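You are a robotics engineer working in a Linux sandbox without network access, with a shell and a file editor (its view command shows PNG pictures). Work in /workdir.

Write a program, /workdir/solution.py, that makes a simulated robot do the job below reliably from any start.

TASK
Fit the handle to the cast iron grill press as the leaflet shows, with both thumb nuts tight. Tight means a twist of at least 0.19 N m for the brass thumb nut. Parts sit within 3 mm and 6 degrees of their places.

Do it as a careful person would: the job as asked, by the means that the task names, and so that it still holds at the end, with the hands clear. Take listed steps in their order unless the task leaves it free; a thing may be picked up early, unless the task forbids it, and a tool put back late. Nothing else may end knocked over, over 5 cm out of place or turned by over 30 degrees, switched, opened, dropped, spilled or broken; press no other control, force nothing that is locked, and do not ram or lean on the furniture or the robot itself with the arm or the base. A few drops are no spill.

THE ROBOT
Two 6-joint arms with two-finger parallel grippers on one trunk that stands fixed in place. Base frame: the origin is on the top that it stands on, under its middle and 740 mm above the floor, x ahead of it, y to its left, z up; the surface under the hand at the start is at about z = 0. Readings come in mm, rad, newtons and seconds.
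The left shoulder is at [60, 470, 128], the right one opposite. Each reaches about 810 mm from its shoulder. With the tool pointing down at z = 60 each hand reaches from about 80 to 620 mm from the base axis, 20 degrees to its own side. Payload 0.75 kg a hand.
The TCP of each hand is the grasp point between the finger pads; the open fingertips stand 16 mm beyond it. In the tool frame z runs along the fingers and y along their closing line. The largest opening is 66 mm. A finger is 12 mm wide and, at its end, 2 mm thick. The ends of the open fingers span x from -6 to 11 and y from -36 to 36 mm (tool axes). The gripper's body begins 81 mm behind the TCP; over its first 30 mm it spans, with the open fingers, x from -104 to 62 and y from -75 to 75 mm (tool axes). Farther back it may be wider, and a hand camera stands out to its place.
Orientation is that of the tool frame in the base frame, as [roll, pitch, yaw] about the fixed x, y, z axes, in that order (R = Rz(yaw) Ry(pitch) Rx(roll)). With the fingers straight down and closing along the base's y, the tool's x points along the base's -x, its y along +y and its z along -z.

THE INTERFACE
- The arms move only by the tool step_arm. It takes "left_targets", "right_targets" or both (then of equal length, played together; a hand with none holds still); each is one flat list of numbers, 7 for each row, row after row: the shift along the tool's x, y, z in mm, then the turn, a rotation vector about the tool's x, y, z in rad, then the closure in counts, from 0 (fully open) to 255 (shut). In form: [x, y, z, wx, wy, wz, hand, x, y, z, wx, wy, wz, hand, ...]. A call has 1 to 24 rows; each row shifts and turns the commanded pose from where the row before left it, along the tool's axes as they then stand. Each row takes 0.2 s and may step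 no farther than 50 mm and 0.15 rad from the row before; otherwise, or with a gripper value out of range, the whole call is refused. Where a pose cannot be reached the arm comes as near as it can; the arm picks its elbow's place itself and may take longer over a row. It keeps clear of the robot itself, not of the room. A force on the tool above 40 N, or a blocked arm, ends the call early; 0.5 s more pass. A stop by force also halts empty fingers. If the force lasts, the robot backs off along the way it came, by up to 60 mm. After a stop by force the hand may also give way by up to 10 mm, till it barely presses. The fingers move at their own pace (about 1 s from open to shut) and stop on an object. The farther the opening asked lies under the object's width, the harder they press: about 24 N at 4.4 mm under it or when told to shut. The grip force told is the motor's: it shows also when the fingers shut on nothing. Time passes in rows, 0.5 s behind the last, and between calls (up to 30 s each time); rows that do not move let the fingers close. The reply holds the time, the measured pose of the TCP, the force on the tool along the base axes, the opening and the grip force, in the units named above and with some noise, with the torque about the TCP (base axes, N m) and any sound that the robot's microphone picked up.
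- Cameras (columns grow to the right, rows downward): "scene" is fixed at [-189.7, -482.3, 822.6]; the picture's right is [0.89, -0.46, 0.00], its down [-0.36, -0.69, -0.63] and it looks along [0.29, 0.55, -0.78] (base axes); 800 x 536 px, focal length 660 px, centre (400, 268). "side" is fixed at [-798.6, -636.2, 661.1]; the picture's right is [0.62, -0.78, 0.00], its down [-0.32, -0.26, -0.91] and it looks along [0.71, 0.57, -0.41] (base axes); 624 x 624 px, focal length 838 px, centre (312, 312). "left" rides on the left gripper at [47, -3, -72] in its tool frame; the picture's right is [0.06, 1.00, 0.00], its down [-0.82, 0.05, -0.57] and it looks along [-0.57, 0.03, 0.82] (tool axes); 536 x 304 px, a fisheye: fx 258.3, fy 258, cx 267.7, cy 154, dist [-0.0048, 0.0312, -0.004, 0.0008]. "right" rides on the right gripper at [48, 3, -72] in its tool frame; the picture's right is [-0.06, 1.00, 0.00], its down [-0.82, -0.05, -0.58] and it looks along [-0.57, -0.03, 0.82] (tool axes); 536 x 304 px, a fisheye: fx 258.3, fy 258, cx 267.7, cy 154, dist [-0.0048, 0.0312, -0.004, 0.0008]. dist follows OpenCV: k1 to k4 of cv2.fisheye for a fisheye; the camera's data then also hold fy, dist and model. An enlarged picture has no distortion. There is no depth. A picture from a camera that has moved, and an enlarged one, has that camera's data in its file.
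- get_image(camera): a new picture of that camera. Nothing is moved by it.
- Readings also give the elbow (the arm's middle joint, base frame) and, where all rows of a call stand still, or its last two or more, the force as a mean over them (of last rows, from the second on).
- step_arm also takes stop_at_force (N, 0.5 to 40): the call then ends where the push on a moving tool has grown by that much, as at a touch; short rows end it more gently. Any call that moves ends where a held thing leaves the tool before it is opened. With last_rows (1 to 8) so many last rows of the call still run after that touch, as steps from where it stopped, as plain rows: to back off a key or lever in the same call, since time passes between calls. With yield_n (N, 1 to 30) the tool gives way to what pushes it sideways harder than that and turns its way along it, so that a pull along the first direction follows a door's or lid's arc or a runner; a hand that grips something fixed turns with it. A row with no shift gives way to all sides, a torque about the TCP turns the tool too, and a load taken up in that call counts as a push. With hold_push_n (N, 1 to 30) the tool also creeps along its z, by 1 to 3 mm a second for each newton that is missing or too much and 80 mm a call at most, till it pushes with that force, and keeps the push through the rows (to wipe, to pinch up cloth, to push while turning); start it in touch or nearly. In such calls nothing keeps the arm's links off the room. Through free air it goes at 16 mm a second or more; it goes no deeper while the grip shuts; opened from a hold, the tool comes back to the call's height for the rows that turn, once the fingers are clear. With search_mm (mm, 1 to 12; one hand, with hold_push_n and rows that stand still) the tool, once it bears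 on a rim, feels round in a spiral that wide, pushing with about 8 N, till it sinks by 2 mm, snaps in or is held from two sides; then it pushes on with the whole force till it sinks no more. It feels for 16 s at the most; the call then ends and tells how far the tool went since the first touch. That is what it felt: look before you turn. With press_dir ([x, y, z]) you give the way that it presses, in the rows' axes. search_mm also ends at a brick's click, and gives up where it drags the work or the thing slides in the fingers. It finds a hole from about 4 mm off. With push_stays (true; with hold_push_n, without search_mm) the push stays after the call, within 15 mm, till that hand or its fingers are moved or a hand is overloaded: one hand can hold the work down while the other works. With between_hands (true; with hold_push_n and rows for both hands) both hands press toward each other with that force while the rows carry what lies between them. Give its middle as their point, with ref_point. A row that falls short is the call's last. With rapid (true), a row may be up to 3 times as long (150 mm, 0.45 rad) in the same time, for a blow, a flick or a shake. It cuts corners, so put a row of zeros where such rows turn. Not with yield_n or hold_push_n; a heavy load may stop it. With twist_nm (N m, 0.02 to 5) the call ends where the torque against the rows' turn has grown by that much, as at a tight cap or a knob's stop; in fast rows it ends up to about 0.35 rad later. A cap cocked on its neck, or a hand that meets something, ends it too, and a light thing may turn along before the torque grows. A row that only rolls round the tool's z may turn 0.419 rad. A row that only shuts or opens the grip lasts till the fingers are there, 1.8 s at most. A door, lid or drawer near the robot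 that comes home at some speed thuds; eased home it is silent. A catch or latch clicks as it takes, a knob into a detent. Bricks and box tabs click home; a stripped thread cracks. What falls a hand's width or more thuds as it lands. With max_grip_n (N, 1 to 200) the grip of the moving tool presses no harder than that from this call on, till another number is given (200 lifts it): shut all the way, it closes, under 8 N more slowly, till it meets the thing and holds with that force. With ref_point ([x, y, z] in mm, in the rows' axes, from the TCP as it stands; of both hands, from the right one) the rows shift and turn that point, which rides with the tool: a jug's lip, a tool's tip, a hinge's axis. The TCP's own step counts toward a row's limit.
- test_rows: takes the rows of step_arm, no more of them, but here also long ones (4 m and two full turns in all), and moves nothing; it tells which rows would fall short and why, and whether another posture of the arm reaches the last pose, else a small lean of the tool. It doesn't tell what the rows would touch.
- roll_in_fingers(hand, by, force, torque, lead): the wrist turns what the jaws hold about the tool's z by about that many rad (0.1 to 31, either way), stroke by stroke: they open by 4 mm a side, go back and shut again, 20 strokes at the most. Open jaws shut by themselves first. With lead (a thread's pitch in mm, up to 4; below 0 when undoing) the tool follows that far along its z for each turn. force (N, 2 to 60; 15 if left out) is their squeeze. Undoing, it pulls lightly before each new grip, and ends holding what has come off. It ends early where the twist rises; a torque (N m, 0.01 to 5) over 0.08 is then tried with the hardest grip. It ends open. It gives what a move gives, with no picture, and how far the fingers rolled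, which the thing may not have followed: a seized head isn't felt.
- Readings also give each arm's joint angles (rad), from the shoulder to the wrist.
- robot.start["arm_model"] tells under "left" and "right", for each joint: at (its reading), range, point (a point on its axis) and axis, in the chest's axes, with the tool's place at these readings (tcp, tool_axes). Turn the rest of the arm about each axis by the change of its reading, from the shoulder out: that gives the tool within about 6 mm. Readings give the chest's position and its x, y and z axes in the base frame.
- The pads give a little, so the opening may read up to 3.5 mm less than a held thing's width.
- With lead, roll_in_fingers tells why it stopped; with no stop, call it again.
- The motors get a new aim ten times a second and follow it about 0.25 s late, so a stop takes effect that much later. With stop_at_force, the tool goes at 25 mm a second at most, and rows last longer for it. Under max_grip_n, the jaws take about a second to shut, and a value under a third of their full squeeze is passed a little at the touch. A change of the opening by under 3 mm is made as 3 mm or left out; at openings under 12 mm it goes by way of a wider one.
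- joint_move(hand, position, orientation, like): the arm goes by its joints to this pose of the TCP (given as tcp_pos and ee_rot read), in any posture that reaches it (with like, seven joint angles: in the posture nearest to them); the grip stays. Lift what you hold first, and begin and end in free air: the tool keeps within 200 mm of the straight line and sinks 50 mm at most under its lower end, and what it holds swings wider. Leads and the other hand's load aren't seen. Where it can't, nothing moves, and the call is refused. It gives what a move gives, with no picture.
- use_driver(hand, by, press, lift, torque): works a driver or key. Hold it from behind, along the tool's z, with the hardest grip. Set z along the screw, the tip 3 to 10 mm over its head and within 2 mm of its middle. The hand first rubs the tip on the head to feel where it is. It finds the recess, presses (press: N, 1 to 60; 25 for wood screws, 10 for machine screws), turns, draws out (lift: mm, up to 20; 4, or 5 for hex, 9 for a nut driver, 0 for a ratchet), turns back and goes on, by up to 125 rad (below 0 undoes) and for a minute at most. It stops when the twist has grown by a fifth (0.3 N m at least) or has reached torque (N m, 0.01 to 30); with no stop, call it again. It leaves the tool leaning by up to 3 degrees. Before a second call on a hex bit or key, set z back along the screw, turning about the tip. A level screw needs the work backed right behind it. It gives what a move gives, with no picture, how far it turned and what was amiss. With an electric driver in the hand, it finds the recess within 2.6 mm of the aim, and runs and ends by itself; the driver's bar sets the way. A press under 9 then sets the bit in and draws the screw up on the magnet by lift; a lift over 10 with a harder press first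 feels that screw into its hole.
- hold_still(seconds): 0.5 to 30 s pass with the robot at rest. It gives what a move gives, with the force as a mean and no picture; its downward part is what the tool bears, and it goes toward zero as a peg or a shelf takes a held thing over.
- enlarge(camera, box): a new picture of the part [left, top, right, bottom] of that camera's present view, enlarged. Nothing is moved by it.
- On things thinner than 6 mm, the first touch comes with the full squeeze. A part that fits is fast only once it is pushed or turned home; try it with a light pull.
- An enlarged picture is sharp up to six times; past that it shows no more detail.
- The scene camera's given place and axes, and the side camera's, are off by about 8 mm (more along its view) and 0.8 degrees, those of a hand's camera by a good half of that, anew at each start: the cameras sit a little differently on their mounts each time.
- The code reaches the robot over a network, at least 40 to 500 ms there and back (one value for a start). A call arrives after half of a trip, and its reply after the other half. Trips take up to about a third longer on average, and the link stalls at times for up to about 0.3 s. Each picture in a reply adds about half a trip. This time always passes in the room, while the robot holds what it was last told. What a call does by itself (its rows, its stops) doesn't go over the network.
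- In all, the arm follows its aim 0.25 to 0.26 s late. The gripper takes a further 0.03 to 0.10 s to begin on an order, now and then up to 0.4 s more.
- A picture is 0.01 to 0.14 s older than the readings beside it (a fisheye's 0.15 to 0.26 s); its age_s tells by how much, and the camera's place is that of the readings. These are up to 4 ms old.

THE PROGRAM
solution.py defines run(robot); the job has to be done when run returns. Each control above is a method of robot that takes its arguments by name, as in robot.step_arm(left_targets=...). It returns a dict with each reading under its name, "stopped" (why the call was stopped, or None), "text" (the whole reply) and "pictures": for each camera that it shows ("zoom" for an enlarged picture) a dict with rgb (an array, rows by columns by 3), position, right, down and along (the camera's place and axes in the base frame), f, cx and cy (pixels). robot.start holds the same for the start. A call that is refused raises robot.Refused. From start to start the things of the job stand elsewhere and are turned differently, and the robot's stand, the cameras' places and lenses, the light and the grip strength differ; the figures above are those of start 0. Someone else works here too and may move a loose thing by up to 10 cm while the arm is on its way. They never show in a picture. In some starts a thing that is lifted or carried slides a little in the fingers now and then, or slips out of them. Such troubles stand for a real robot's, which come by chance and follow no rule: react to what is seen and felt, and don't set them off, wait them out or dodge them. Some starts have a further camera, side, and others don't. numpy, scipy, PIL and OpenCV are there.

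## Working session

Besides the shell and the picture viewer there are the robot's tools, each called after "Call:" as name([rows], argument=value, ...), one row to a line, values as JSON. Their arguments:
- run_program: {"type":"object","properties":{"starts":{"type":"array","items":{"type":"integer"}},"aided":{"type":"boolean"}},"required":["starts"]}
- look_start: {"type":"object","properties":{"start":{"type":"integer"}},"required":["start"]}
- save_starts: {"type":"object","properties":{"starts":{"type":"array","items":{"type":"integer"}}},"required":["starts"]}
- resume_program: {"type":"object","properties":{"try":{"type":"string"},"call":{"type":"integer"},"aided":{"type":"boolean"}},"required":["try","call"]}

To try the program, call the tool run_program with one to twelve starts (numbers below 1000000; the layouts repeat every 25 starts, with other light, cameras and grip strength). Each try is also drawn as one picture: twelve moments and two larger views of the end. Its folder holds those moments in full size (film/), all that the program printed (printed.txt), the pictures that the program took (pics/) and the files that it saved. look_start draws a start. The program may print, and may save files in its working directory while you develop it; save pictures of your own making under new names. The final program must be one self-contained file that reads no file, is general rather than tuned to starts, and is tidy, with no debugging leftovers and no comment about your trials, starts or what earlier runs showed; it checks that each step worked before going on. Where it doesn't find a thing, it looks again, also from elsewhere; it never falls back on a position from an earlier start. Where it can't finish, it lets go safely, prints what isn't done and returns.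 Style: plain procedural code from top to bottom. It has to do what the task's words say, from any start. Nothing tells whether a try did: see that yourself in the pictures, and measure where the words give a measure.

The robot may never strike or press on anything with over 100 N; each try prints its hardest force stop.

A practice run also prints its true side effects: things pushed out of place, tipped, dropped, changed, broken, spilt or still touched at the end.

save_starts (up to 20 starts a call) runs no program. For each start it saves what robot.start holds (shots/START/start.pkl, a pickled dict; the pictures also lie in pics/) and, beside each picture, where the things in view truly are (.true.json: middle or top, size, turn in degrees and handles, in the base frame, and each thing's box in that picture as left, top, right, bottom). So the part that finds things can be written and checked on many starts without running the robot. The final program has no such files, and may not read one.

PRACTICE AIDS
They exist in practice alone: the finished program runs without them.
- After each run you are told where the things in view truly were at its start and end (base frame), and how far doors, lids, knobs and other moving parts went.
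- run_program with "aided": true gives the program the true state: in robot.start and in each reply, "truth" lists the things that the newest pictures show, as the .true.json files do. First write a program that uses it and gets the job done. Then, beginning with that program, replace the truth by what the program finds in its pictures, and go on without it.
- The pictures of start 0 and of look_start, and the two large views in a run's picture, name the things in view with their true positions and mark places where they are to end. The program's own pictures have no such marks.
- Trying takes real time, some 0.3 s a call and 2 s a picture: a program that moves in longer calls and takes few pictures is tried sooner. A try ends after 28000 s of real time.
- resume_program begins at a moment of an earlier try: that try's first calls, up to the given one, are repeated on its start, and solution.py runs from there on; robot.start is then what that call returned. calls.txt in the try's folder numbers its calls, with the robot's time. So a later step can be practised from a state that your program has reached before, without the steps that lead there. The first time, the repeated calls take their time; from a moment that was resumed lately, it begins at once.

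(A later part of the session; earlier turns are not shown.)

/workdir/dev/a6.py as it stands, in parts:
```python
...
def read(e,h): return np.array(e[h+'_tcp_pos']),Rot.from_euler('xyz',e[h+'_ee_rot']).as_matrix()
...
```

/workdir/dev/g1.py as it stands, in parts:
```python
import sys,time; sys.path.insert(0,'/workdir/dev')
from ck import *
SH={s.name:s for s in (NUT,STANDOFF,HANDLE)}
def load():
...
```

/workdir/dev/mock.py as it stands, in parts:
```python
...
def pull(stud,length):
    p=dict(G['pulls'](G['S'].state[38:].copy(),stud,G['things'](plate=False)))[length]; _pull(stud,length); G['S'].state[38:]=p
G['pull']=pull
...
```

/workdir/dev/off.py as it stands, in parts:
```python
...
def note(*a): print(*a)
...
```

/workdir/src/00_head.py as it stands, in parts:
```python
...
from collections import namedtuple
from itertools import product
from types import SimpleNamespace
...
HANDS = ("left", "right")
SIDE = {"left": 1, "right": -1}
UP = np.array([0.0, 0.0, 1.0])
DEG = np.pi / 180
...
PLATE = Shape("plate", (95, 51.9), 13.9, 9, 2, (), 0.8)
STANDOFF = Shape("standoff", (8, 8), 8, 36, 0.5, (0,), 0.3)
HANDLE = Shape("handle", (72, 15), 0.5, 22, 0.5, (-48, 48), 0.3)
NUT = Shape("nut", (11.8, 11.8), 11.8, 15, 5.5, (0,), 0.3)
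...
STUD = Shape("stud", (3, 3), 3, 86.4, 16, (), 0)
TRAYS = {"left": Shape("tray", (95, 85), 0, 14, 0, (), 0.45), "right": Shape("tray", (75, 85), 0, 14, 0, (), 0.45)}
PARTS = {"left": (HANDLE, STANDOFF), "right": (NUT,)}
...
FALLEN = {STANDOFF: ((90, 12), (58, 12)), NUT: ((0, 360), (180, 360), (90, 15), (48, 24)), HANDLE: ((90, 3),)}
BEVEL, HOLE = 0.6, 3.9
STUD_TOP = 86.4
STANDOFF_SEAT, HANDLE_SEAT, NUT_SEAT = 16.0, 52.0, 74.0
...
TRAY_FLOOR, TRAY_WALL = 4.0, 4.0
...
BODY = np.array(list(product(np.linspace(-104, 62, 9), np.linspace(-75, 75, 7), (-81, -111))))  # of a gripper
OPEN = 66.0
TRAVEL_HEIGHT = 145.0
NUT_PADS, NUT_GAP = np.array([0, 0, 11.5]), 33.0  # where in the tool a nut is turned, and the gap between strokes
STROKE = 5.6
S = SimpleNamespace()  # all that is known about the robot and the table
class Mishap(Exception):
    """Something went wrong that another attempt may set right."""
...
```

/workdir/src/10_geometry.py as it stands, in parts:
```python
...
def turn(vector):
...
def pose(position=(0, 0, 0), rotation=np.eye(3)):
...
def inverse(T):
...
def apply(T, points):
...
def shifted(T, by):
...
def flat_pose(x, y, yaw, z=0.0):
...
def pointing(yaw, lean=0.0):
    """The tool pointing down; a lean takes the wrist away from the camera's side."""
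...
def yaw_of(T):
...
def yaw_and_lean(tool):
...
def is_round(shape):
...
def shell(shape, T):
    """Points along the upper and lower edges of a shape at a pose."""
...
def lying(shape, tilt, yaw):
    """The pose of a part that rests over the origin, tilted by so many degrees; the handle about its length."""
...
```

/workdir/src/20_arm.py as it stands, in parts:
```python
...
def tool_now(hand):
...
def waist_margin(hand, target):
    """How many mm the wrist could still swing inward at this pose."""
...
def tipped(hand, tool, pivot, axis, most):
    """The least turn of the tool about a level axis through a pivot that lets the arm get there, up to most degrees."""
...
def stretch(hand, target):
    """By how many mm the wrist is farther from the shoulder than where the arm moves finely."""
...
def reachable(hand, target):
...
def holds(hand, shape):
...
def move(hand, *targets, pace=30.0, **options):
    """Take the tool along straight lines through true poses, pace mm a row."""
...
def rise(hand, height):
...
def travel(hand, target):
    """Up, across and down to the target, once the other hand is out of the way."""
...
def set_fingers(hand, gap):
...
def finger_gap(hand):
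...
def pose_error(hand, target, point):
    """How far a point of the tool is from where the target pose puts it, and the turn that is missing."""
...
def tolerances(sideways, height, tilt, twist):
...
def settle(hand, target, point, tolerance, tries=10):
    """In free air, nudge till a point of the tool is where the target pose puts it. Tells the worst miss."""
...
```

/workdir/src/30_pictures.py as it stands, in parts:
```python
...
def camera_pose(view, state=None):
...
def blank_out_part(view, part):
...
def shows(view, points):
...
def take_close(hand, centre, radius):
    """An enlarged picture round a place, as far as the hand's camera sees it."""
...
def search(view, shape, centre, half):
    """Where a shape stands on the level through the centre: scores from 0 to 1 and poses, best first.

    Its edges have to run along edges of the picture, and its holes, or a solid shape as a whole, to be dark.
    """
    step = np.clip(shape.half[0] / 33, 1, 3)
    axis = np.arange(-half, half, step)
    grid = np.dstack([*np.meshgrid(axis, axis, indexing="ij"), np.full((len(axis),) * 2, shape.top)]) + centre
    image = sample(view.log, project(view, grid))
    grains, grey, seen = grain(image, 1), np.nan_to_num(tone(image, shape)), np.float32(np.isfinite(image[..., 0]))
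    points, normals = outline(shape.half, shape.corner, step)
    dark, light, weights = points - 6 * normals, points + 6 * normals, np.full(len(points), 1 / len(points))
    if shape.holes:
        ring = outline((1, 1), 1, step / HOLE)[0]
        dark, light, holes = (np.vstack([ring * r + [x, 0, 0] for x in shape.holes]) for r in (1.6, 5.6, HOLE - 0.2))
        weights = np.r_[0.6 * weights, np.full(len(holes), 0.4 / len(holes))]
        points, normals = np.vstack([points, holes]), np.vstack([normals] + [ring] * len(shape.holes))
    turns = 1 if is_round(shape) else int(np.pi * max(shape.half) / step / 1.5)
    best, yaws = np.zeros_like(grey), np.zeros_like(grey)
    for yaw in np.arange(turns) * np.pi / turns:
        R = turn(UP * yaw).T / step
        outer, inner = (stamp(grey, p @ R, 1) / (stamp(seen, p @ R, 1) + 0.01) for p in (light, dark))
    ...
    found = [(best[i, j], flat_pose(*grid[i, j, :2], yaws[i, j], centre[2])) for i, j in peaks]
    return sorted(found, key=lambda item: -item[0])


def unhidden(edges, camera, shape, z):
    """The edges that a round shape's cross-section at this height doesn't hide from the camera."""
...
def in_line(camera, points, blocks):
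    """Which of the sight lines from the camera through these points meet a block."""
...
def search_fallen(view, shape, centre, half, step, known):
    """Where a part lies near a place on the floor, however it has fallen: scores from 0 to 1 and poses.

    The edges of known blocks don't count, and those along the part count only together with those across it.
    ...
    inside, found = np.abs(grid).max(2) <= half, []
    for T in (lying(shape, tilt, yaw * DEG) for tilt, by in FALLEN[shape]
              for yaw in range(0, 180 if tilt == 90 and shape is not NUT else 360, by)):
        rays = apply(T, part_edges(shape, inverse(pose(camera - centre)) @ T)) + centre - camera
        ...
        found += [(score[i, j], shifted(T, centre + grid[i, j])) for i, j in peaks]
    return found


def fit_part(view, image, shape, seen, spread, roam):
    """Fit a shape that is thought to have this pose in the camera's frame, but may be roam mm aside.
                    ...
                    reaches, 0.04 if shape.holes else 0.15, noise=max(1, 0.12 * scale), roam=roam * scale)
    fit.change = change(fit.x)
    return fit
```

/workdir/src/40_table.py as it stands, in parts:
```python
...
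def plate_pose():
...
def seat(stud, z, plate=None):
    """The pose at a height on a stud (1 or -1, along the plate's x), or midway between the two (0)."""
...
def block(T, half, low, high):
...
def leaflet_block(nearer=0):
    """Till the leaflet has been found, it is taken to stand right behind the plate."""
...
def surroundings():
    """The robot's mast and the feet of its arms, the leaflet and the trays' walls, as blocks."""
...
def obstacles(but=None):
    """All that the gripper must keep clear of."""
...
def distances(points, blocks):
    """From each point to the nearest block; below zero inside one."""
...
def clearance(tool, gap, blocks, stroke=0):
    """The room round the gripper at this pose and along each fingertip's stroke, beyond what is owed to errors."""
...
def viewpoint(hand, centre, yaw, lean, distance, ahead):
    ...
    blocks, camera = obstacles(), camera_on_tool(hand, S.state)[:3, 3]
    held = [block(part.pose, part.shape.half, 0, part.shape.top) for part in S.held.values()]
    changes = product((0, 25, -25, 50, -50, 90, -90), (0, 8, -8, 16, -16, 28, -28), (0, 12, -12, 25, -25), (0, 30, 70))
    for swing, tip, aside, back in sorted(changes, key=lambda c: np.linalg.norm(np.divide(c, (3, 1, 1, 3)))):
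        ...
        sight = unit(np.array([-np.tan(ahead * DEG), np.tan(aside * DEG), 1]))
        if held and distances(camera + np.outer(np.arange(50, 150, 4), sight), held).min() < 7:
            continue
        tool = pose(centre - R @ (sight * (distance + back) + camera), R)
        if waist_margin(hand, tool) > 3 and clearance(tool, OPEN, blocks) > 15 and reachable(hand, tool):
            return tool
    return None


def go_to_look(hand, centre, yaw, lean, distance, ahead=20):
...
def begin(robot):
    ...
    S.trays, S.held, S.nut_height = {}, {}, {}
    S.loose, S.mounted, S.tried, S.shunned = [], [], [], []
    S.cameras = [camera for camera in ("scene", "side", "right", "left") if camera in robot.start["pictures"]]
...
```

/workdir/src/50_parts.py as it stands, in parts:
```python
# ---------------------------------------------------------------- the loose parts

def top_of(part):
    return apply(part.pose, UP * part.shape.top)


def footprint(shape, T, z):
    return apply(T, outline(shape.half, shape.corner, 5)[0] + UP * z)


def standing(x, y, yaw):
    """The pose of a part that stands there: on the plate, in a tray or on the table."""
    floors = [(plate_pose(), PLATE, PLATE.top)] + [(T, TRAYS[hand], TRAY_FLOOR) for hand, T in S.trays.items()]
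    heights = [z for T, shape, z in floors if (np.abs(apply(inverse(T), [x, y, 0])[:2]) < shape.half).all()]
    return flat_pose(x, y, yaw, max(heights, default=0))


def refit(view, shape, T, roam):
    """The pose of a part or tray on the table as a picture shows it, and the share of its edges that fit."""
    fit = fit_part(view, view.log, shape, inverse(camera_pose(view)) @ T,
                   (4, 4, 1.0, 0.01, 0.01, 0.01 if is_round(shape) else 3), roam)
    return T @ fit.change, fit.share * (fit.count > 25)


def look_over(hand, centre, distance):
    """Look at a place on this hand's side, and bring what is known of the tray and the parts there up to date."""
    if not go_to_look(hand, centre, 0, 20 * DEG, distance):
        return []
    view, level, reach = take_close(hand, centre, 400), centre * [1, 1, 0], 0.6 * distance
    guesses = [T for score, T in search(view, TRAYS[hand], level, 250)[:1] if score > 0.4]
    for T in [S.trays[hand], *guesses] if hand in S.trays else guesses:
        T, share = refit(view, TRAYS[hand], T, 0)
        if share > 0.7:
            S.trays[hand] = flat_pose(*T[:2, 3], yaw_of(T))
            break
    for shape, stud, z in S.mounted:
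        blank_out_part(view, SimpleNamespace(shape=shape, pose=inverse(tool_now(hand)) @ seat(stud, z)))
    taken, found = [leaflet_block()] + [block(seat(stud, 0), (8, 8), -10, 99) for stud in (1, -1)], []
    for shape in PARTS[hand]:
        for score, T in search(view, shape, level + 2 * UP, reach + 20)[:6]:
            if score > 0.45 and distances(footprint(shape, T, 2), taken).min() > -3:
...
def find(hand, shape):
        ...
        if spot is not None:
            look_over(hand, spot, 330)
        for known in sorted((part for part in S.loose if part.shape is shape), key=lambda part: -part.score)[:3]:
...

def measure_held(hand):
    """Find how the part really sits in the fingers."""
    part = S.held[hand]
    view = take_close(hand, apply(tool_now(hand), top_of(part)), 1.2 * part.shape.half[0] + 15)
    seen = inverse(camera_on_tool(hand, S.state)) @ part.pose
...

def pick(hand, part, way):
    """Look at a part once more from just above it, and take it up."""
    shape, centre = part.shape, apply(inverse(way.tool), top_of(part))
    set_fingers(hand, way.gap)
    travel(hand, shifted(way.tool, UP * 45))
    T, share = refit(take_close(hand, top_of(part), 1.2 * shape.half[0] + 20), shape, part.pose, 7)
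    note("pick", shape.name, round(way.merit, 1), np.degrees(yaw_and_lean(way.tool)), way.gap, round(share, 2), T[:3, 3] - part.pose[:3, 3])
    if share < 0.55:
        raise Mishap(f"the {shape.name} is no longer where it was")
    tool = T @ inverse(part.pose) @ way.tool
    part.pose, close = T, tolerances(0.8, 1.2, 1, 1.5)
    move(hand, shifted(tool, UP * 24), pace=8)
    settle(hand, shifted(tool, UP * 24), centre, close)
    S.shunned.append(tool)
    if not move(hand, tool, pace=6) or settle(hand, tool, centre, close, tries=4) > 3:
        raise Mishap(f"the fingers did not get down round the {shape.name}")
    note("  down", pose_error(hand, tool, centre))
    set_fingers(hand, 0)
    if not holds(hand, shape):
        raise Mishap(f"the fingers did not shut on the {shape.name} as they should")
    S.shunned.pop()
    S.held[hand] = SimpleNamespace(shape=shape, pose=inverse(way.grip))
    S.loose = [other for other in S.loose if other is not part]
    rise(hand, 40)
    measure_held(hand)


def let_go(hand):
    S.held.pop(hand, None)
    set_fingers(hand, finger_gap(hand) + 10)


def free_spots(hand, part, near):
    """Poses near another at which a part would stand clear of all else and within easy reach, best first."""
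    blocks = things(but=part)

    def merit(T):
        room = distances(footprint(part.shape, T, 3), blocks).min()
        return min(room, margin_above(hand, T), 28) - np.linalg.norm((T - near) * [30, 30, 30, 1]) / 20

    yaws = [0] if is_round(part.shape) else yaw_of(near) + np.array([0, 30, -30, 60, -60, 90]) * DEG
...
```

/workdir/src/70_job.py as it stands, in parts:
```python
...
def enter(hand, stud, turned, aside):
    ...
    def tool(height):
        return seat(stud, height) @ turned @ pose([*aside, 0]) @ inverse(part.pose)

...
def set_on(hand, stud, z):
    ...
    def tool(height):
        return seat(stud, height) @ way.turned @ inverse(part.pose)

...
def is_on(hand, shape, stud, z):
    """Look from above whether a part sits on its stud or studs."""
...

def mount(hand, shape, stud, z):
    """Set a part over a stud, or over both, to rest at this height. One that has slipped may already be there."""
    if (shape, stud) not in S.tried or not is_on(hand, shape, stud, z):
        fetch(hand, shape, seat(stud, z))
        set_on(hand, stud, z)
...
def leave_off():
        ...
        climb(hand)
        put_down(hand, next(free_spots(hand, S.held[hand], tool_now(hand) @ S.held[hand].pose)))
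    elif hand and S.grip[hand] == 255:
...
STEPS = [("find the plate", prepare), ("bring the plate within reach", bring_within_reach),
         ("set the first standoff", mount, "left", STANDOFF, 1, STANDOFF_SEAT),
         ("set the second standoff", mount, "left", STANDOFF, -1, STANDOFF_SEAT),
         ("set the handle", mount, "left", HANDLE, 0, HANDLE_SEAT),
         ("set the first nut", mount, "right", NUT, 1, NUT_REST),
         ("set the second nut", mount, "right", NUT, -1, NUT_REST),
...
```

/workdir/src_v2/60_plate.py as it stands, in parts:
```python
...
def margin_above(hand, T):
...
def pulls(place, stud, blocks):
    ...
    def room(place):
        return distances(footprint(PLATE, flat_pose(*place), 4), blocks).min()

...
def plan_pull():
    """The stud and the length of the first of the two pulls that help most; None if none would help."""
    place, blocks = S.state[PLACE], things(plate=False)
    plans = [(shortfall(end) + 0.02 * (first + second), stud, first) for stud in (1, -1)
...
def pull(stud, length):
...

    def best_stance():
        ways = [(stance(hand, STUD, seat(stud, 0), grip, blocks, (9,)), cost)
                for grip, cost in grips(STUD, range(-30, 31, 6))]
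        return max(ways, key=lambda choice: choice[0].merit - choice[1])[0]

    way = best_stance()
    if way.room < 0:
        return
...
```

```bash
cd /workdir && python3 - <<'E'
import sys; sys.path.insert(0,'/workdir/dev'); from ed import *
s=open('/workdir/src/00_head.py').read(); import re
s=re.sub(r'# The tilts in which.*\nFALLEN = .*\n','''# How a part may come to rest: tilts, each with the turns about the vertical at which it is looked for (degrees).
RESTS = {STANDOFF: {0: [0], 58: range(0, 360, 12), 90: range(0, 180, 12)},
         NUT: {0: [0], 48: range(0, 360, 24), 90: range(0, 360, 15), 180: [0]},
         HANDLE: {0: range(0, 180, 4), 25: range(0, 360, 4)}}
''',s); open('/workdir/src/00_head.py','w').write(s)
sub('30_pictures.py','''    for T in (lying(shape, tilt, yaw * DEG) for tilt, by in FALLEN[shape]
              for yaw in range(0, 180 if tilt == 90 and shape is not NUT else 360, by)):''','''    for T in (lying(shape, tilt, yaw * DEG) for tilt, yaws in RESTS[shape].items() for yaw in yaws):''')
sub('30_pictures.py','''    return found


def fit_part''','''    return sorted(found, key=lambda item: -item[0])


def fit_part''')
sub('30_pictures.py','scores from 0 to 1 and poses.\n','scores from 0 to 1 and poses, best first.\n')
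sub('30_pictures.py','''    fit.change = change(fit.x)
''','''    fit.change, fit.merit = change(fit.x), fit.count * (2.5 - 1.5 / max(fit.share, 0.2))
''')
fn('40_table.py','things','''
def loose_blocks(but=None):
    return [block(part.pose, part.shape.half, 0, part.shape.top) for part in S.loose if part is not but]


def on_plate():
    """The studs and what sits on them."""
    return ([block(seat(stud, 0), (2, 2), 0, STUD_TOP) for stud in (1, -1)]
            + [block(seat(stud, z), shape.half, 0, shape.top) for shape, stud, z in S.mounted])


def things(but=None):
    """All that stands on the table."""
    return loose_blocks(but) + [block(plate_pose(), PLATE.half, 0, PLATE.top)] + on_plate() + surroundings()
''')
sub('40_table.py','''    held = [block(part.pose, part.shape.half, 0, part.shape.top) for part in S.held.values()]
''','''    held = S.held.get(hand)
''')
sub('40_table.py','''        if held and distances(camera + np.outer(np.arange(50, 150, 4), sight), held).min() < 7:
            continue
        tool = pose(centre - R @ (sight * (distance + back) + camera), R)
''','''        tool = pose(centre - R @ (sight * (distance + back) + camera), R)
        if held and (distances(shell(held.shape, tool @ held.pose), blocks).min() < 10
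                     or in_line(camera, camera + 200 * sight, [block(held.pose, np.add(held.shape.half, 5), 0, held.shape.top)])):
            continue
''')
sub('40_table.py','S.loose, S.mounted, S.tried, S.shunned = [], [], [], []','S.loose, S.mounted, S.sought, S.tried, S.shunned = [], [], [], [], []')
sub('60_plate.py','things(plate=False)','loose_blocks() + surroundings()')
sub('60_plate.py','footprint(PLATE, flat_pose(*place), 4)','shell(PLATE, flat_pose(*place))')
sub('60_plate.py','''        ways = [(stance(hand, STUD, seat(stud, 0), grip, blocks, (9,)), cost)
                for grip, cost in grips(STUD, range(-30, 31, 6))]
        return max(ways, key=lambda choice: choice[0].merit - choice[1])[0]

    way = best_stance()
''','''XX''')
sub('60_plate.py','''
    def best_stance():
XX''','''    way = max((stance(hand, STUD, seat(stud, 0), grip, blocks, (9,)) for grip, _ in grips(STUD, range(-30, 31, 6))),
              key=lambda way: way.merit)
''')
s=open('/workdir/src/50_parts.py').read()
tail=s[s.index('def measure_held'):s.index('def pick(')]
open('/workdir/src/50_parts.py','w').write('''# ---------------------------------------------------------------- the loose parts

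def middle_of(part):
    return apply(part.pose, UP * part.shape.top / 2)


def is_upright(T):
    return T[2, 2] > 0.9999


def nearer_hand(point):
    return HANDS[int(point[1] < 0)]


def floor_under(point):
    """The point below on what a part would rest: the table, a tray, the plate or the handle on it."""
    floors = [(plate_pose(), PLATE, PLATE.top)] + [(T, TRAYS[hand], TRAY_FLOOR) for hand, T in S.trays.items()]
    floors += [(plate_pose(), HANDLE, NUT_SEAT)] * bool(point[2] > HANDLE_SEAT)
    heights = [z for T, shape, z in floors if (np.abs(apply(inverse(T), point)[:2]) < shape.half).all()]
    return np.r_[point[:2], max(heights, default=0)]


def refit(view, shape, T, roam, upright=True):
    """The pose of a part or tray on the table as a picture shows it, and how well it fits."""
    spread = (4, 4, 1, 0.01, 0.01) if upright else (3, 3, 3, 8, 8)
    fit = fit_part(view, view.log, shape, inverse(camera_pose(view)) @ T, (*spread, 0.01 if is_round(shape) else 3), roam)
    fit.share *= fit.count > 25
    return T @ fit.change, fit


def look_over(centre, distance, wanted=()):
    """Look at a place, and bring what is known of the tray and the upright parts there up to date."""
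    hand, level, reach = nearer_hand(centre), centre * [1, 1, 0], 0.6 * distance
    if not go_to_look(hand, centre, 0, 20 * DEG, distance):
        return []
    view, shapes = take_close(hand, centre, 400), dict.fromkeys(PARTS[hand] + wanted)
    guesses = [T for score, T in search(view, TRAYS[hand], level, 250)[:1] if score > 0.4]
    for T in [S.trays[hand], *guesses] if hand in S.trays else guesses:
        T, fit = refit(view, TRAYS[hand], T, 0)
        if fit.share > 0.7:
            S.trays[hand] = flat_pose(*T[:2, 3], yaw_of(T))
            break
    for shape, stud, z in S.mounted:
        blank_out_part(view, SimpleNamespace(shape=shape, pose=inverse(tool_now(hand)) @ seat(stud, z)))
    taken, found = [leaflet_block()] + [block(seat(stud, 0), (8, 8), -10, 99) for stud in (1, -1)], []
    for shape in shapes:
        for score, T in search(view, shape, level + 2 * UP, reach + 20)[:6]:
            if score > 0.45 and distances(shell(shape, T), taken).min() > -3:
                T, fit = refit(view, shape, pose(floor_under(T[:3, 3]), T[:3, :3]), 4)
                if score + fit.share > 1.3:
                    found.append(SimpleNamespace(shape=shape, pose=T, score=score + fit.share))
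                    taken.append(block(T, shape.half, -10, 99))

    def gone(part):
        in_view = np.abs(part.pose[:3, 3] - level).max() < reach and shows(view, shell(part.shape, part.pose))
        return part.shape in shapes and (in_view and is_upright(part.pose) or distances([middle_of(part)], taken)[0] < 3)

    S.loose = found + [part for part in S.loose if not gone(part)]
    note("look", hand, centre[:2], [(p.shape.name, p.pose[:3, 3].round(1).tolist(), round(float(p.score), 2)) for p in found], len(S.loose), S.trays[hand][:2, 3] if hand in S.trays else None)
    return found


def suspects(shape, centre):
    """Places round the one just looked over at which a fallen part may lie, the likeliest first."""
    view, known = take_close(nearer_hand(centre), centre, 400), loose_blocks() + on_plate() + surroundings()
    tiles = [centre * [1, 1, 0] + [x, y, 2] for x, y in product((-140, 0, 140), repeat=2)]
    tiles += [seat(0, NUT_SEAT)[:3, 3]] * (shape is NUT)
    hits = [(score, apply(T, UP * shape.top / 2)) for tile in tiles
            for score, T in search_fallen(view, shape, tile, 70, max(1.5, shape.half[0] / 30), known)]
    lettered = [block(plate_pose(), (65, 42), 0, 30)]
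    hits = [(score - 0.2 * (distances([place], lettered)[0] < 0), place) for score, place in hits
            if place[2] < HANDLE_SEAT or floor_under(place)[2] == NUT_SEAT]
    places = []
    for score, place in sorted(hits, key=lambda hit: -hit[0]):
        if score > 0.4 and all(np.linalg.norm(place - other) > 25 for other in places):
            places.append(place)
            note("  suspect", round(float(score), 2), place)
    return places


def confirm(shape, place):
    """The part that a closer look shows upright at this place, if any."""
    return next((part for part in look_over(place, 170 + 1.5 * shape.half[0], (shape,))
                 if part.shape is shape and np.linalg.norm(middle_of(part) - place) < 20), None)


def examine(shape, place):
    """The part that close looks from two sides show at this place, in whatever way it lies; None if there is none."""
    hand, views, best = nearer_hand(place), [], (0, None)
    for yaw, lean in ((0, 20), (50, -10)):
        if go_to_look(hand, place, SIDE[hand] * yaw * DEG, lean * DEG, 145 + 1.5 * shape.half[0]):
            views.append(take_close(hand, place, shape.half[0] + 38))
    S.loose = [part for part in S.loose if np.linalg.norm(middle_of(part) - place) > (20 if part.shape is shape else 8)]
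    for view in views:
        for score, T in search_fallen(view, shape, floor_under(place), 22, max(0.6, shape.half[0] / 60), [])[:5]:
            fits = []
            for other in [view] + views * 2:
                T, fit = refit(other, shape, T, 4 * (len(fits) < 3), upright=False)
                fits.append(fit)
            best = max(best, (sum(fit.merit for fit in fits[-len(views):]), T), key=lambda choice: choice[0])
    merit, T = best
    note("examine", shape.name, place, round(merit), *([apply(T, UP * shape.top / 2), round(np.degrees(np.arccos(T[2, 2])))] if merit else []))
    if merit < 15:
        return None
    if T[2, 2] > np.cos(3 * DEG):
        T = flat_pose(*T[:2, 3], yaw_of(T), T[2, 3])
    elif is_round(shape):
        T = T @ flat_pose(0, 0, np.arctan2(T[2, 1], T[2, 0]))
    points = shell(shape, T)
    foot = points[points[:, 2] < points[:, 2].min() + 1].mean(0)
    sink = points[:, 2].min() - BEVEL * abs(T[2, 2]) - floor_under(foot)[2]
    S.loose.append(SimpleNamespace(shape=shape, pose=shifted(T, -UP * sink * (abs(sink) < 4)), score=2))
    return S.loose[-1]


def search_spots(hand):
    return [np.array([x, SIDE[hand] * y, 0.0]) for x, y in
            ((120, 210), (210, 170), (40, 220), (120, 90), (210, 10), (130, 330), (300, 220), (-40, 170), (300, 350),
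             (190, -130), (80, -130), (130, -260))]


def find(shape):
    """A loose part of this shape, as seen just now from close by. After a failed attempt it may lie in any way."""
    fallen = S.sought.count(shape) > sum(other is shape for other, _, _ in S.mounted)
    S.sought.append(shape)
    spots, S.dropped, checked = [S.dropped] + search_spots(HANDS[shape is NUT]), None, []
    for spot in spots:
        places = []
        if spot is not None:
            look_over(spot, 330, (shape,))
            places = suspects(shape, spot) if fallen and S.working == nearer_hand(spot) else []
        places = [place for place in places if all(np.linalg.norm(place - other) > 15 for other in checked)][:3]
        checked += places
        known = sorted((part for part in S.loose if part.shape is shape), key=lambda part: -part.score)[:3]
        for place in places + [middle_of(part) for part in known]:
            part = examine(shape, place) if fallen else confirm(shape, place)
            if part:
                return part
    raise Mishap(f"no {shape.name} was found")


# ---------------------------------------------------------------- grips

def grips(shape, leans):
    """Poses of the tool in a part's own frame, each with what speaks against it.

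    Each puts a point of the pads on a point of the part, so far along it and so deep below its top.
    """
    choices = {STANDOFF: [(0, 9, (3, 6), 0), (0, 11, (5.5, 12), 1), (0, 11, (2, 12), 1)],
               HANDLE: [(x, depth, (3.5, 10), abs(x) / 20 + (7 - depth) / 3)
                        for x in (0, 12, -12, 24, -24) for depth in (7, 4)],
               NUT: [(0, 4.3, (2.5, 11), 0), (0, 3, (3, 13), 0.8), (0, 6.5, (6, 13), 1), (0, 6.5, (1.5, 13), 1),
                     (0, 2.5, (1, 15.5), 2), (0, 2.5, (6.5, 15.5), 2)],
               STUD: [(0, 44, (3, 8), 0)]}
    for lean, (x, depth, pad, cost) in product(leans, choices[shape]):
        R = pointing(0, lean * DEG)
        yield pose([x, 0, shape.top - depth] - R @ [pad[0], 0, pad[1]], R), cost


@cache
def symmetries(shape):
    """The ways to turn a part into itself."""
    ends = [np.eye(4)] + [pose(UP * shape.top, turn([np.pi, 0, 0]))] * (shape in (STANDOFF, HANDLE))
    return np.array([end @ flat_pose(0, 0, yaw * DEG) for end in ends for yaw in range(0, 360, 15 if is_round(shape) else 180)])


def slants(shape, T, grip):
    """For each of a part's symmetries, by how many degrees the tool would slant."""
    return np.arccos(np.clip(-(T @ symmetries(shape) @ grip)[:, 2, 2], -1, 1)) / DEG


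def stance(hand, shape, T, grip, blocks, spares=(7, 4.5, 3), tip=3):
    """The best way to have the open fingers round a part at pose T. The handle may be tipped by some degrees.

    Tells the room, the merit, the tool's pose, the gap, and how the part is turned from T as the tool has it.
    """
    ways = []
    for lie, slant in zip(T @ symmetries(shape), slants(shape, T, grip)):
        if slant > MOST_SLANT:
            continue
        change = tipped(hand, lie @ grip, apply(T, UP * 0.6 * shape.top), T[:3, 0], 0 if is_round(shape) else tip)
        tool = change @ lie @ grip
        waist = waist_margin(hand, tool)
        cost = (0.3 * abs(yaw_and_lean(tool)[0]) + slant / 60 + 3 * abs(tool[2, 1]) + stretch(hand, tool) / 50
                + 27 * np.linalg.norm(change[2, :2])
                + 3 * sum(np.linalg.norm((tool - other) * [30, 30, 30, 1]) < 12 for other in S.shunned))
        for spare in spares if waist > 1 else ():
            gap = 2 * (shape.half[1] + spare)
            room = min(waist / 2, clearance(tool, gap, blocks, spare - 2), spare - 1.5)
            ways.append(SimpleNamespace(room=room, merit=min(room, 4) - cost - 10 * (room < 0), tool=tool, gap=gap,
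                                        grip=grip, turned=inverse(T) @ change @ lie))
            if room >= min(spare - 1.5, 4):
                break
    for way in sorted(ways, key=lambda way: -way.merit)[:24]:
        if reachable(hand, way.tool) and reachable(hand, shifted(way.tool, UP * 100)):
            return way
    return SimpleNamespace(room=-np.inf, merit=-np.inf)


def plan(hand, part, start, goal, bold=False):
    """The best way to take a part at one pose so that it can be set down at another; None if there is none.

    A bold plan, for moving a part only, may lean and tip the tool farther, and brush what is beside the part.
    """
    shape, blocks, best, merit = part.shape, obstacles(but=part), None, -np.inf
    leans = range(-180, 180, 4) if bold else range(-30, 31 if is_upright(start) or shape is HANDLE else 53, 6)
    choices = [(cost, [slants(shape, T, grip).min() for T in (start, goal)], grip) for grip, cost in grips(shape, leans)]
    for cost, slant, grip in sorted(choices, key=lambda choice: choice[0] + sum(choice[1]) / 60):
        if max(slant) > MOST_SLANT or merit > 6.9 - cost - sum(slant) / 60:
            continue
        taking = stance(hand, shape, start, grip, blocks, tip=18 if bold else 8)
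        if taking.room > -1.5 * bold and taking.merit + 3 - cost > merit:
            setting = stance(hand, shape, goal, grip, blocks, (4.5,))
            if setting.room > 0 and taking.merit + setting.merit - cost > merit:
                best, merit = taking, taking.merit + setting.merit - cost
    return best


'''+tail+'''def pick(hand, part, way):
    """Look at a part once more from just above it, and take it up."""
    shape, centre, upright = part.shape, apply(inverse(way.tool), middle_of(part)), is_upright(part.pose)
    set_fingers(hand, way.gap)
    travel(hand, shifted(way.tool, UP * 28 - 17 * way.tool[:3, 2]))
    view = take_close(hand, apply(part.pose, UP * 0.75 * shape.top), 1.2 * shape.half[0] + 22)
    T, fit = refit(view, shape, part.pose, 7, upright)
    note("pick", shape.name, round(way.room, 1), round(way.merit, 1), np.degrees(yaw_and_lean(way.tool)), way.gap, round(fit.share, 2), fit.x)
    if fit.share < 0.5:
        raise Mishap(f"the {shape.name} is no longer where it was")
    tool = T @ inverse(part.pose) @ way.tool
    part.pose, close = T, tolerances(0.8, 1.2 if upright else 0.8, 1, 1.5)
    move(hand, shifted(tool, UP * 24), pace=8)
    settle(hand, shifted(tool, UP * 24), centre, close)
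    S.shunned.append(tool)
    if not move(hand, tool, pace=6) or settle(hand, tool, centre, close, tries=4) > 3:
        raise Mishap(f"the fingers did not get down round the {shape.name}")
    note("  down", pose_error(hand, tool, centre))
    set_fingers(hand, 0)
    if not holds(hand, shape):
        raise Mishap(f"the fingers did not shut on the {shape.name} as they should")
    S.shunned.pop()
    S.held[hand] = SimpleNamespace(shape=shape, pose=inverse(way.grip), origin=tool @ inverse(way.grip))
    S.loose = [other for other in S.loose if other is not part]
    rise(hand, 40)
    measure_held(hand)


def let_go(hand):
    S.held.pop(hand, None)
    set_fingers(hand, finger_gap(hand) + 10)


def free_spots(hand, part, tilt):
    """Poses nearby at which a part would rest at this tilt, clear of all else and within easy reach; best first."""
    blocks, shape = things(but=part), part.shape

    def merit(T):
        room = distances(shell(shape, T), blocks).min()
        return min(room, margin_above(hand, T), 28) - np.linalg.norm((T - part.pose) * [30, 30, 30, 1]) / 20

    yaws = [0] if is_round(shape) else yaw_of(part.pose) + np.array([0, 30, -30, 60, -60, 90]) * DEG
    spots = sorted((pose(floor_under([x, SIDE[hand] * y, 0]), turn(UP * yaw))
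                    for x, y, yaw in product(range(130, 320, 12), range(120, 350, 12), yaws)), key=merit, reverse=True)
    for _ in range(6):
        for yaw in range(0, 360, 45) if tilt else [0]:
            yield spots[0] @ lying(shape, tilt, yaw * DEG)
        spots = [T for T in spots if np.linalg.norm((T - spots[0])[:2, 3]) > 40]


def put_down(hand, goal):
    """Lay the held part down at a free place."""
    part = S.held[hand]
    way = stance(hand, part.shape, goal, inverse(part.pose), obstacles(), (4.5,))
    tool = way.tool if way.room > -np.inf else goal @ inverse(part.pose)
    note("put", goal[:3, 3], round(way.room, 1), np.degrees(yaw_and_lean(tool)))
    travel(hand, shifted(tool, UP * 15))
    settle(hand, shifted(tool, UP * 15), middle_of(part), tolerances(2, 1, 1, 3))
    move(hand, shifted(tool, UP * -0.5), pace=3)
    let_go(hand)
    S.loose.append(SimpleNamespace(shape=part.shape, pose=goal, score=3))
    rise(hand, 45)


def move_aside(hands, part, goal):
    """Stand or lay a part where it can be gripped for its goal."""
    for tilt, hand in product((0, 90) if is_round(part.shape) else (0,), hands):
        for spot in free_spots(hand, part, tilt):
            way = plan(hand, part, spot, goal) and plan(hand, part, part.pose, spot, bold=True)
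            if way:
                note("stage", hand, tilt, spot[:3, 3])
                pick(hand, part, way)
                return put_down(hand, spot)
    part.score = 0
    raise Mishap(f"there is no way to grip the {part.shape.name}")


def fetch(shape, goal):
    """Get a part into the fingers so that it can be set at the goal. Tells the hand."""
    for _ in range(4):
        part = find(shape)
        side = middle_of(part)[1]
        hands = sorted((hand for hand in HANDS if SIDE[hand] * side > -140), key=lambda hand: -SIDE[hand] * side)
        for hand in hands:
            way = plan(hand, part, part.pose, goal)
            if way:
                pick(hand, part, way)
                return hand
        move_aside(hands, part, goal)
    raise Mishap(f"the {shape.name} could not be gripped for its place")


''')
sub('50_parts.py','apply(tool_now(hand), top_of(part))','apply(tool_now(hand) @ part.pose, UP * part.shape.top)')
sub('00_head.py','from itertools','from functools import cache\nfrom itertools')
sub('00_head.py','OPEN = 66.0\n','OPEN = 66.0\nMOST_SLANT = 53  # degrees by which the tool may slant near the table\n')
sub('70_job.py','''seat(stud, height) @ turned @ pose([*aside, 0])''','''seat(stud, height) @ pose([*aside, 0], turned[:3, :3])''')
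sub('70_job.py','''seat(stud, height) @ way.turned @''','''seat(stud, height) @ pose(rotation=way.turned[:3, :3]) @''')
sub('70_job.py','''def mount(hand, shape, stud, z):''','''def mount(shape, stud, z):''')
sub('70_job.py','''not is_on(hand, shape, stud, z):
        fetch(hand, shape, seat(stud, z))''','''not is_on(S.working, shape, stud, z):
        hand = fetch(shape, seat(stud, z))''')
sub('70_job.py','mount, "left", ','mount, ',0); sub('70_job.py','mount, "right", ','mount, ',0)
sub('70_job.py','''put_down(hand, next(free_spots(hand, S.held[hand], tool_now(hand) @ S.held[hand].pose)))''','''put_down(hand, S.held[hand].origin)''')
sub('70_job.py','look_over(hand, spot, 330)','look_over(spot, 330)')
sub('50_parts.py','turned=inverse(T) @ change @ lie))','turned=(inverse(T) @ change @ lie)[:3, :3]))')
sub('70_job.py','turned[:3, :3]','turned',0)
E
python3 --version; sed -i 's/things(plate=False)/loose_blocks()+surroundings()/' dev/lay.py dev/feas.py; sed -i "s/G\['things'\](plate=False)/G['loose_blocks']()+G['surroundings']()/" dev/mock.py
cat > dev/g5.py <<'E'
from g1 import *
import off
G=off.__dict__
rng=np.random.default_rng(0)
for k,c in enumerate(load()):
    sh=SH[c['name']]
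    if len(c['views'])<3 or k%2!=int(sys.argv[1]): continue
    vs=c['views'][1:]; S.state=vs[1].state; t=time.time()
    G['go_to_look']=lambda *a:True; G['take_close']=lambda *a:vs.pop(0); G['note']=lambda *a:print(c['run'][-3:],c['tilt'],a[1],a[3],(a[4]-c['c']).round(1) if a[3] else '',a[5:],end=' ')
    p=examine(sh,c['c']+rng.uniform(-8,8,3)*[1,1,0]); print(p and (middle_of(p)-c['c']).round(1)[2],round(time.time()-t,1))
E
python3 dev/g5.py 0 > /tmp/o1 & python3 dev/g5.py 1 > /tmp/o2; wait; cat /tmp/o1 /tmp/o2 | sort -k3,3 -k2,2n
```

```text
Python 3.13.15
311 0.0 handle 491 [ 2.8  1.8 -0.4] (2,) 0.1 7.7
308 5.0 handle 494 [ 3.9  0.4 -1.7] (5,) 0.4 7.7
314 26.0 handle 548 [ 0.3  1.3 -0.5] (27,) -0.0 7.6
302 0.0 nut 202 [ 0.3 -3.9 -0.8] (0,) -0.4 6.1
303 0.0 nut 178 [-0.2 -1.5 -1.2] (0,) -0.4 4.6
304 0.0 nut 154 [-5.3 -0.7 -0.7] (5,) 0.2 4.1
306 0.0 nut 188 [ 2.6  2.3 -0.3] (1,) -3.4 3.6
307 0.0 nut 156 [ 1.2 -1.4 -0. ] (4,) 0.1 3.6
308 0.0 nut 0  () None 1.1
308 0.0 nut 192 [ 0.3 -0.7 -0.8] (0,) -0.4 3.6
311 0.0 nut 0  () None 1.2
311 0.0 nut 167 [ 4.5  2.2 -0.7] (7,) 0.4 3.7
317 0.0 nut 0  () None 1.1
319 0.0 nut 202 [ 1.6  1.9 -0.6] (3,) 0.0 3.5
322 0.0 nut 215 [ 0.9  1.4 -0.8] (1,) -0.4 4.3
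307 14.0 nut 102 [ 2.  -2.6 -0.6] (8,) -0.5 3.6
302 90.0 nut 170 [ 1.5 -4.6 -0.2] (90,) 0.7 4.9
303 90.0 nut 125 [ 0.1 -1.3 -0.8] (90,) 0.7 4.1
304 90.0 nut 182 [-6.2 -0.4 -0.4] (90,) -2.3 4.2
315 90.0 nut 113 [ 1.8  1.4 -1. ] (91,) 0.8 3.5
307 180.0 nut 278 [ 1.7 -0.8 -0.5] (180,) -0.5 3.6
314 180.0 nut 300 [ 1.9  2.2 -0.7] (180,) -3.4 3.5
315 180.0 nut 306 [ 1.9  0.6 -1.4] (180,) -0.4 3.6
317 180.0 nut 257 [ 3.7 -1.  -1.6] (180,) -0.4 3.5
322 180.0 nut 296 [ 1.7  2.2 -1.5] (180,) -3.5 3.6
308 0.0 standoff 198 [ 3.3  1.2 -1.6] (0,) 0.1 3.7
314 0.0 standoff 190 [-0.4  2.1 -0.5] (3,) 0.5 3.9
315 0.0 standoff 180 [-1.1  3.7  0.2] (0,) 0.1 3.8
317 0.0 standoff 185 [-0.6 -0.2  0.4] (1,) 0.1 3.8
302 52.0 standoff 207 [ 1.7 -3.8 -0.2] (51,) 0.4 5.4
307 60.0 standoff 0  () None 3.9
302 64.0 standoff 110 [ 3.8 -4.4  0. ] (64,) -0.0 4.1
304 90.0 standoff 115 [-3.9 -0.3  0.1] (90,) -0.1 3.8
304 90.0 standoff 40 [-1.7  0.  -0.9] (91,) 0.1 4.1
306 90.0 standoff 192 [ 1.8  3.7 -1.6] (90,) -3.0 4.1
311 90.0 standoff 84 [ 2.9  2.1 -0.1] (91,) 0.0 3.8
319 90.0 standoff 88 [ 3.7  3.1 -2.4] (86,) 1.0 4.0
322 90.0 standoff 64 [ 0.4  1.7 -1.5] (90,) -0.1 3.7
314 115.0 standoff 123 [ 0.3  1.2 -0.6] (65,) 0.7 3.9
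```

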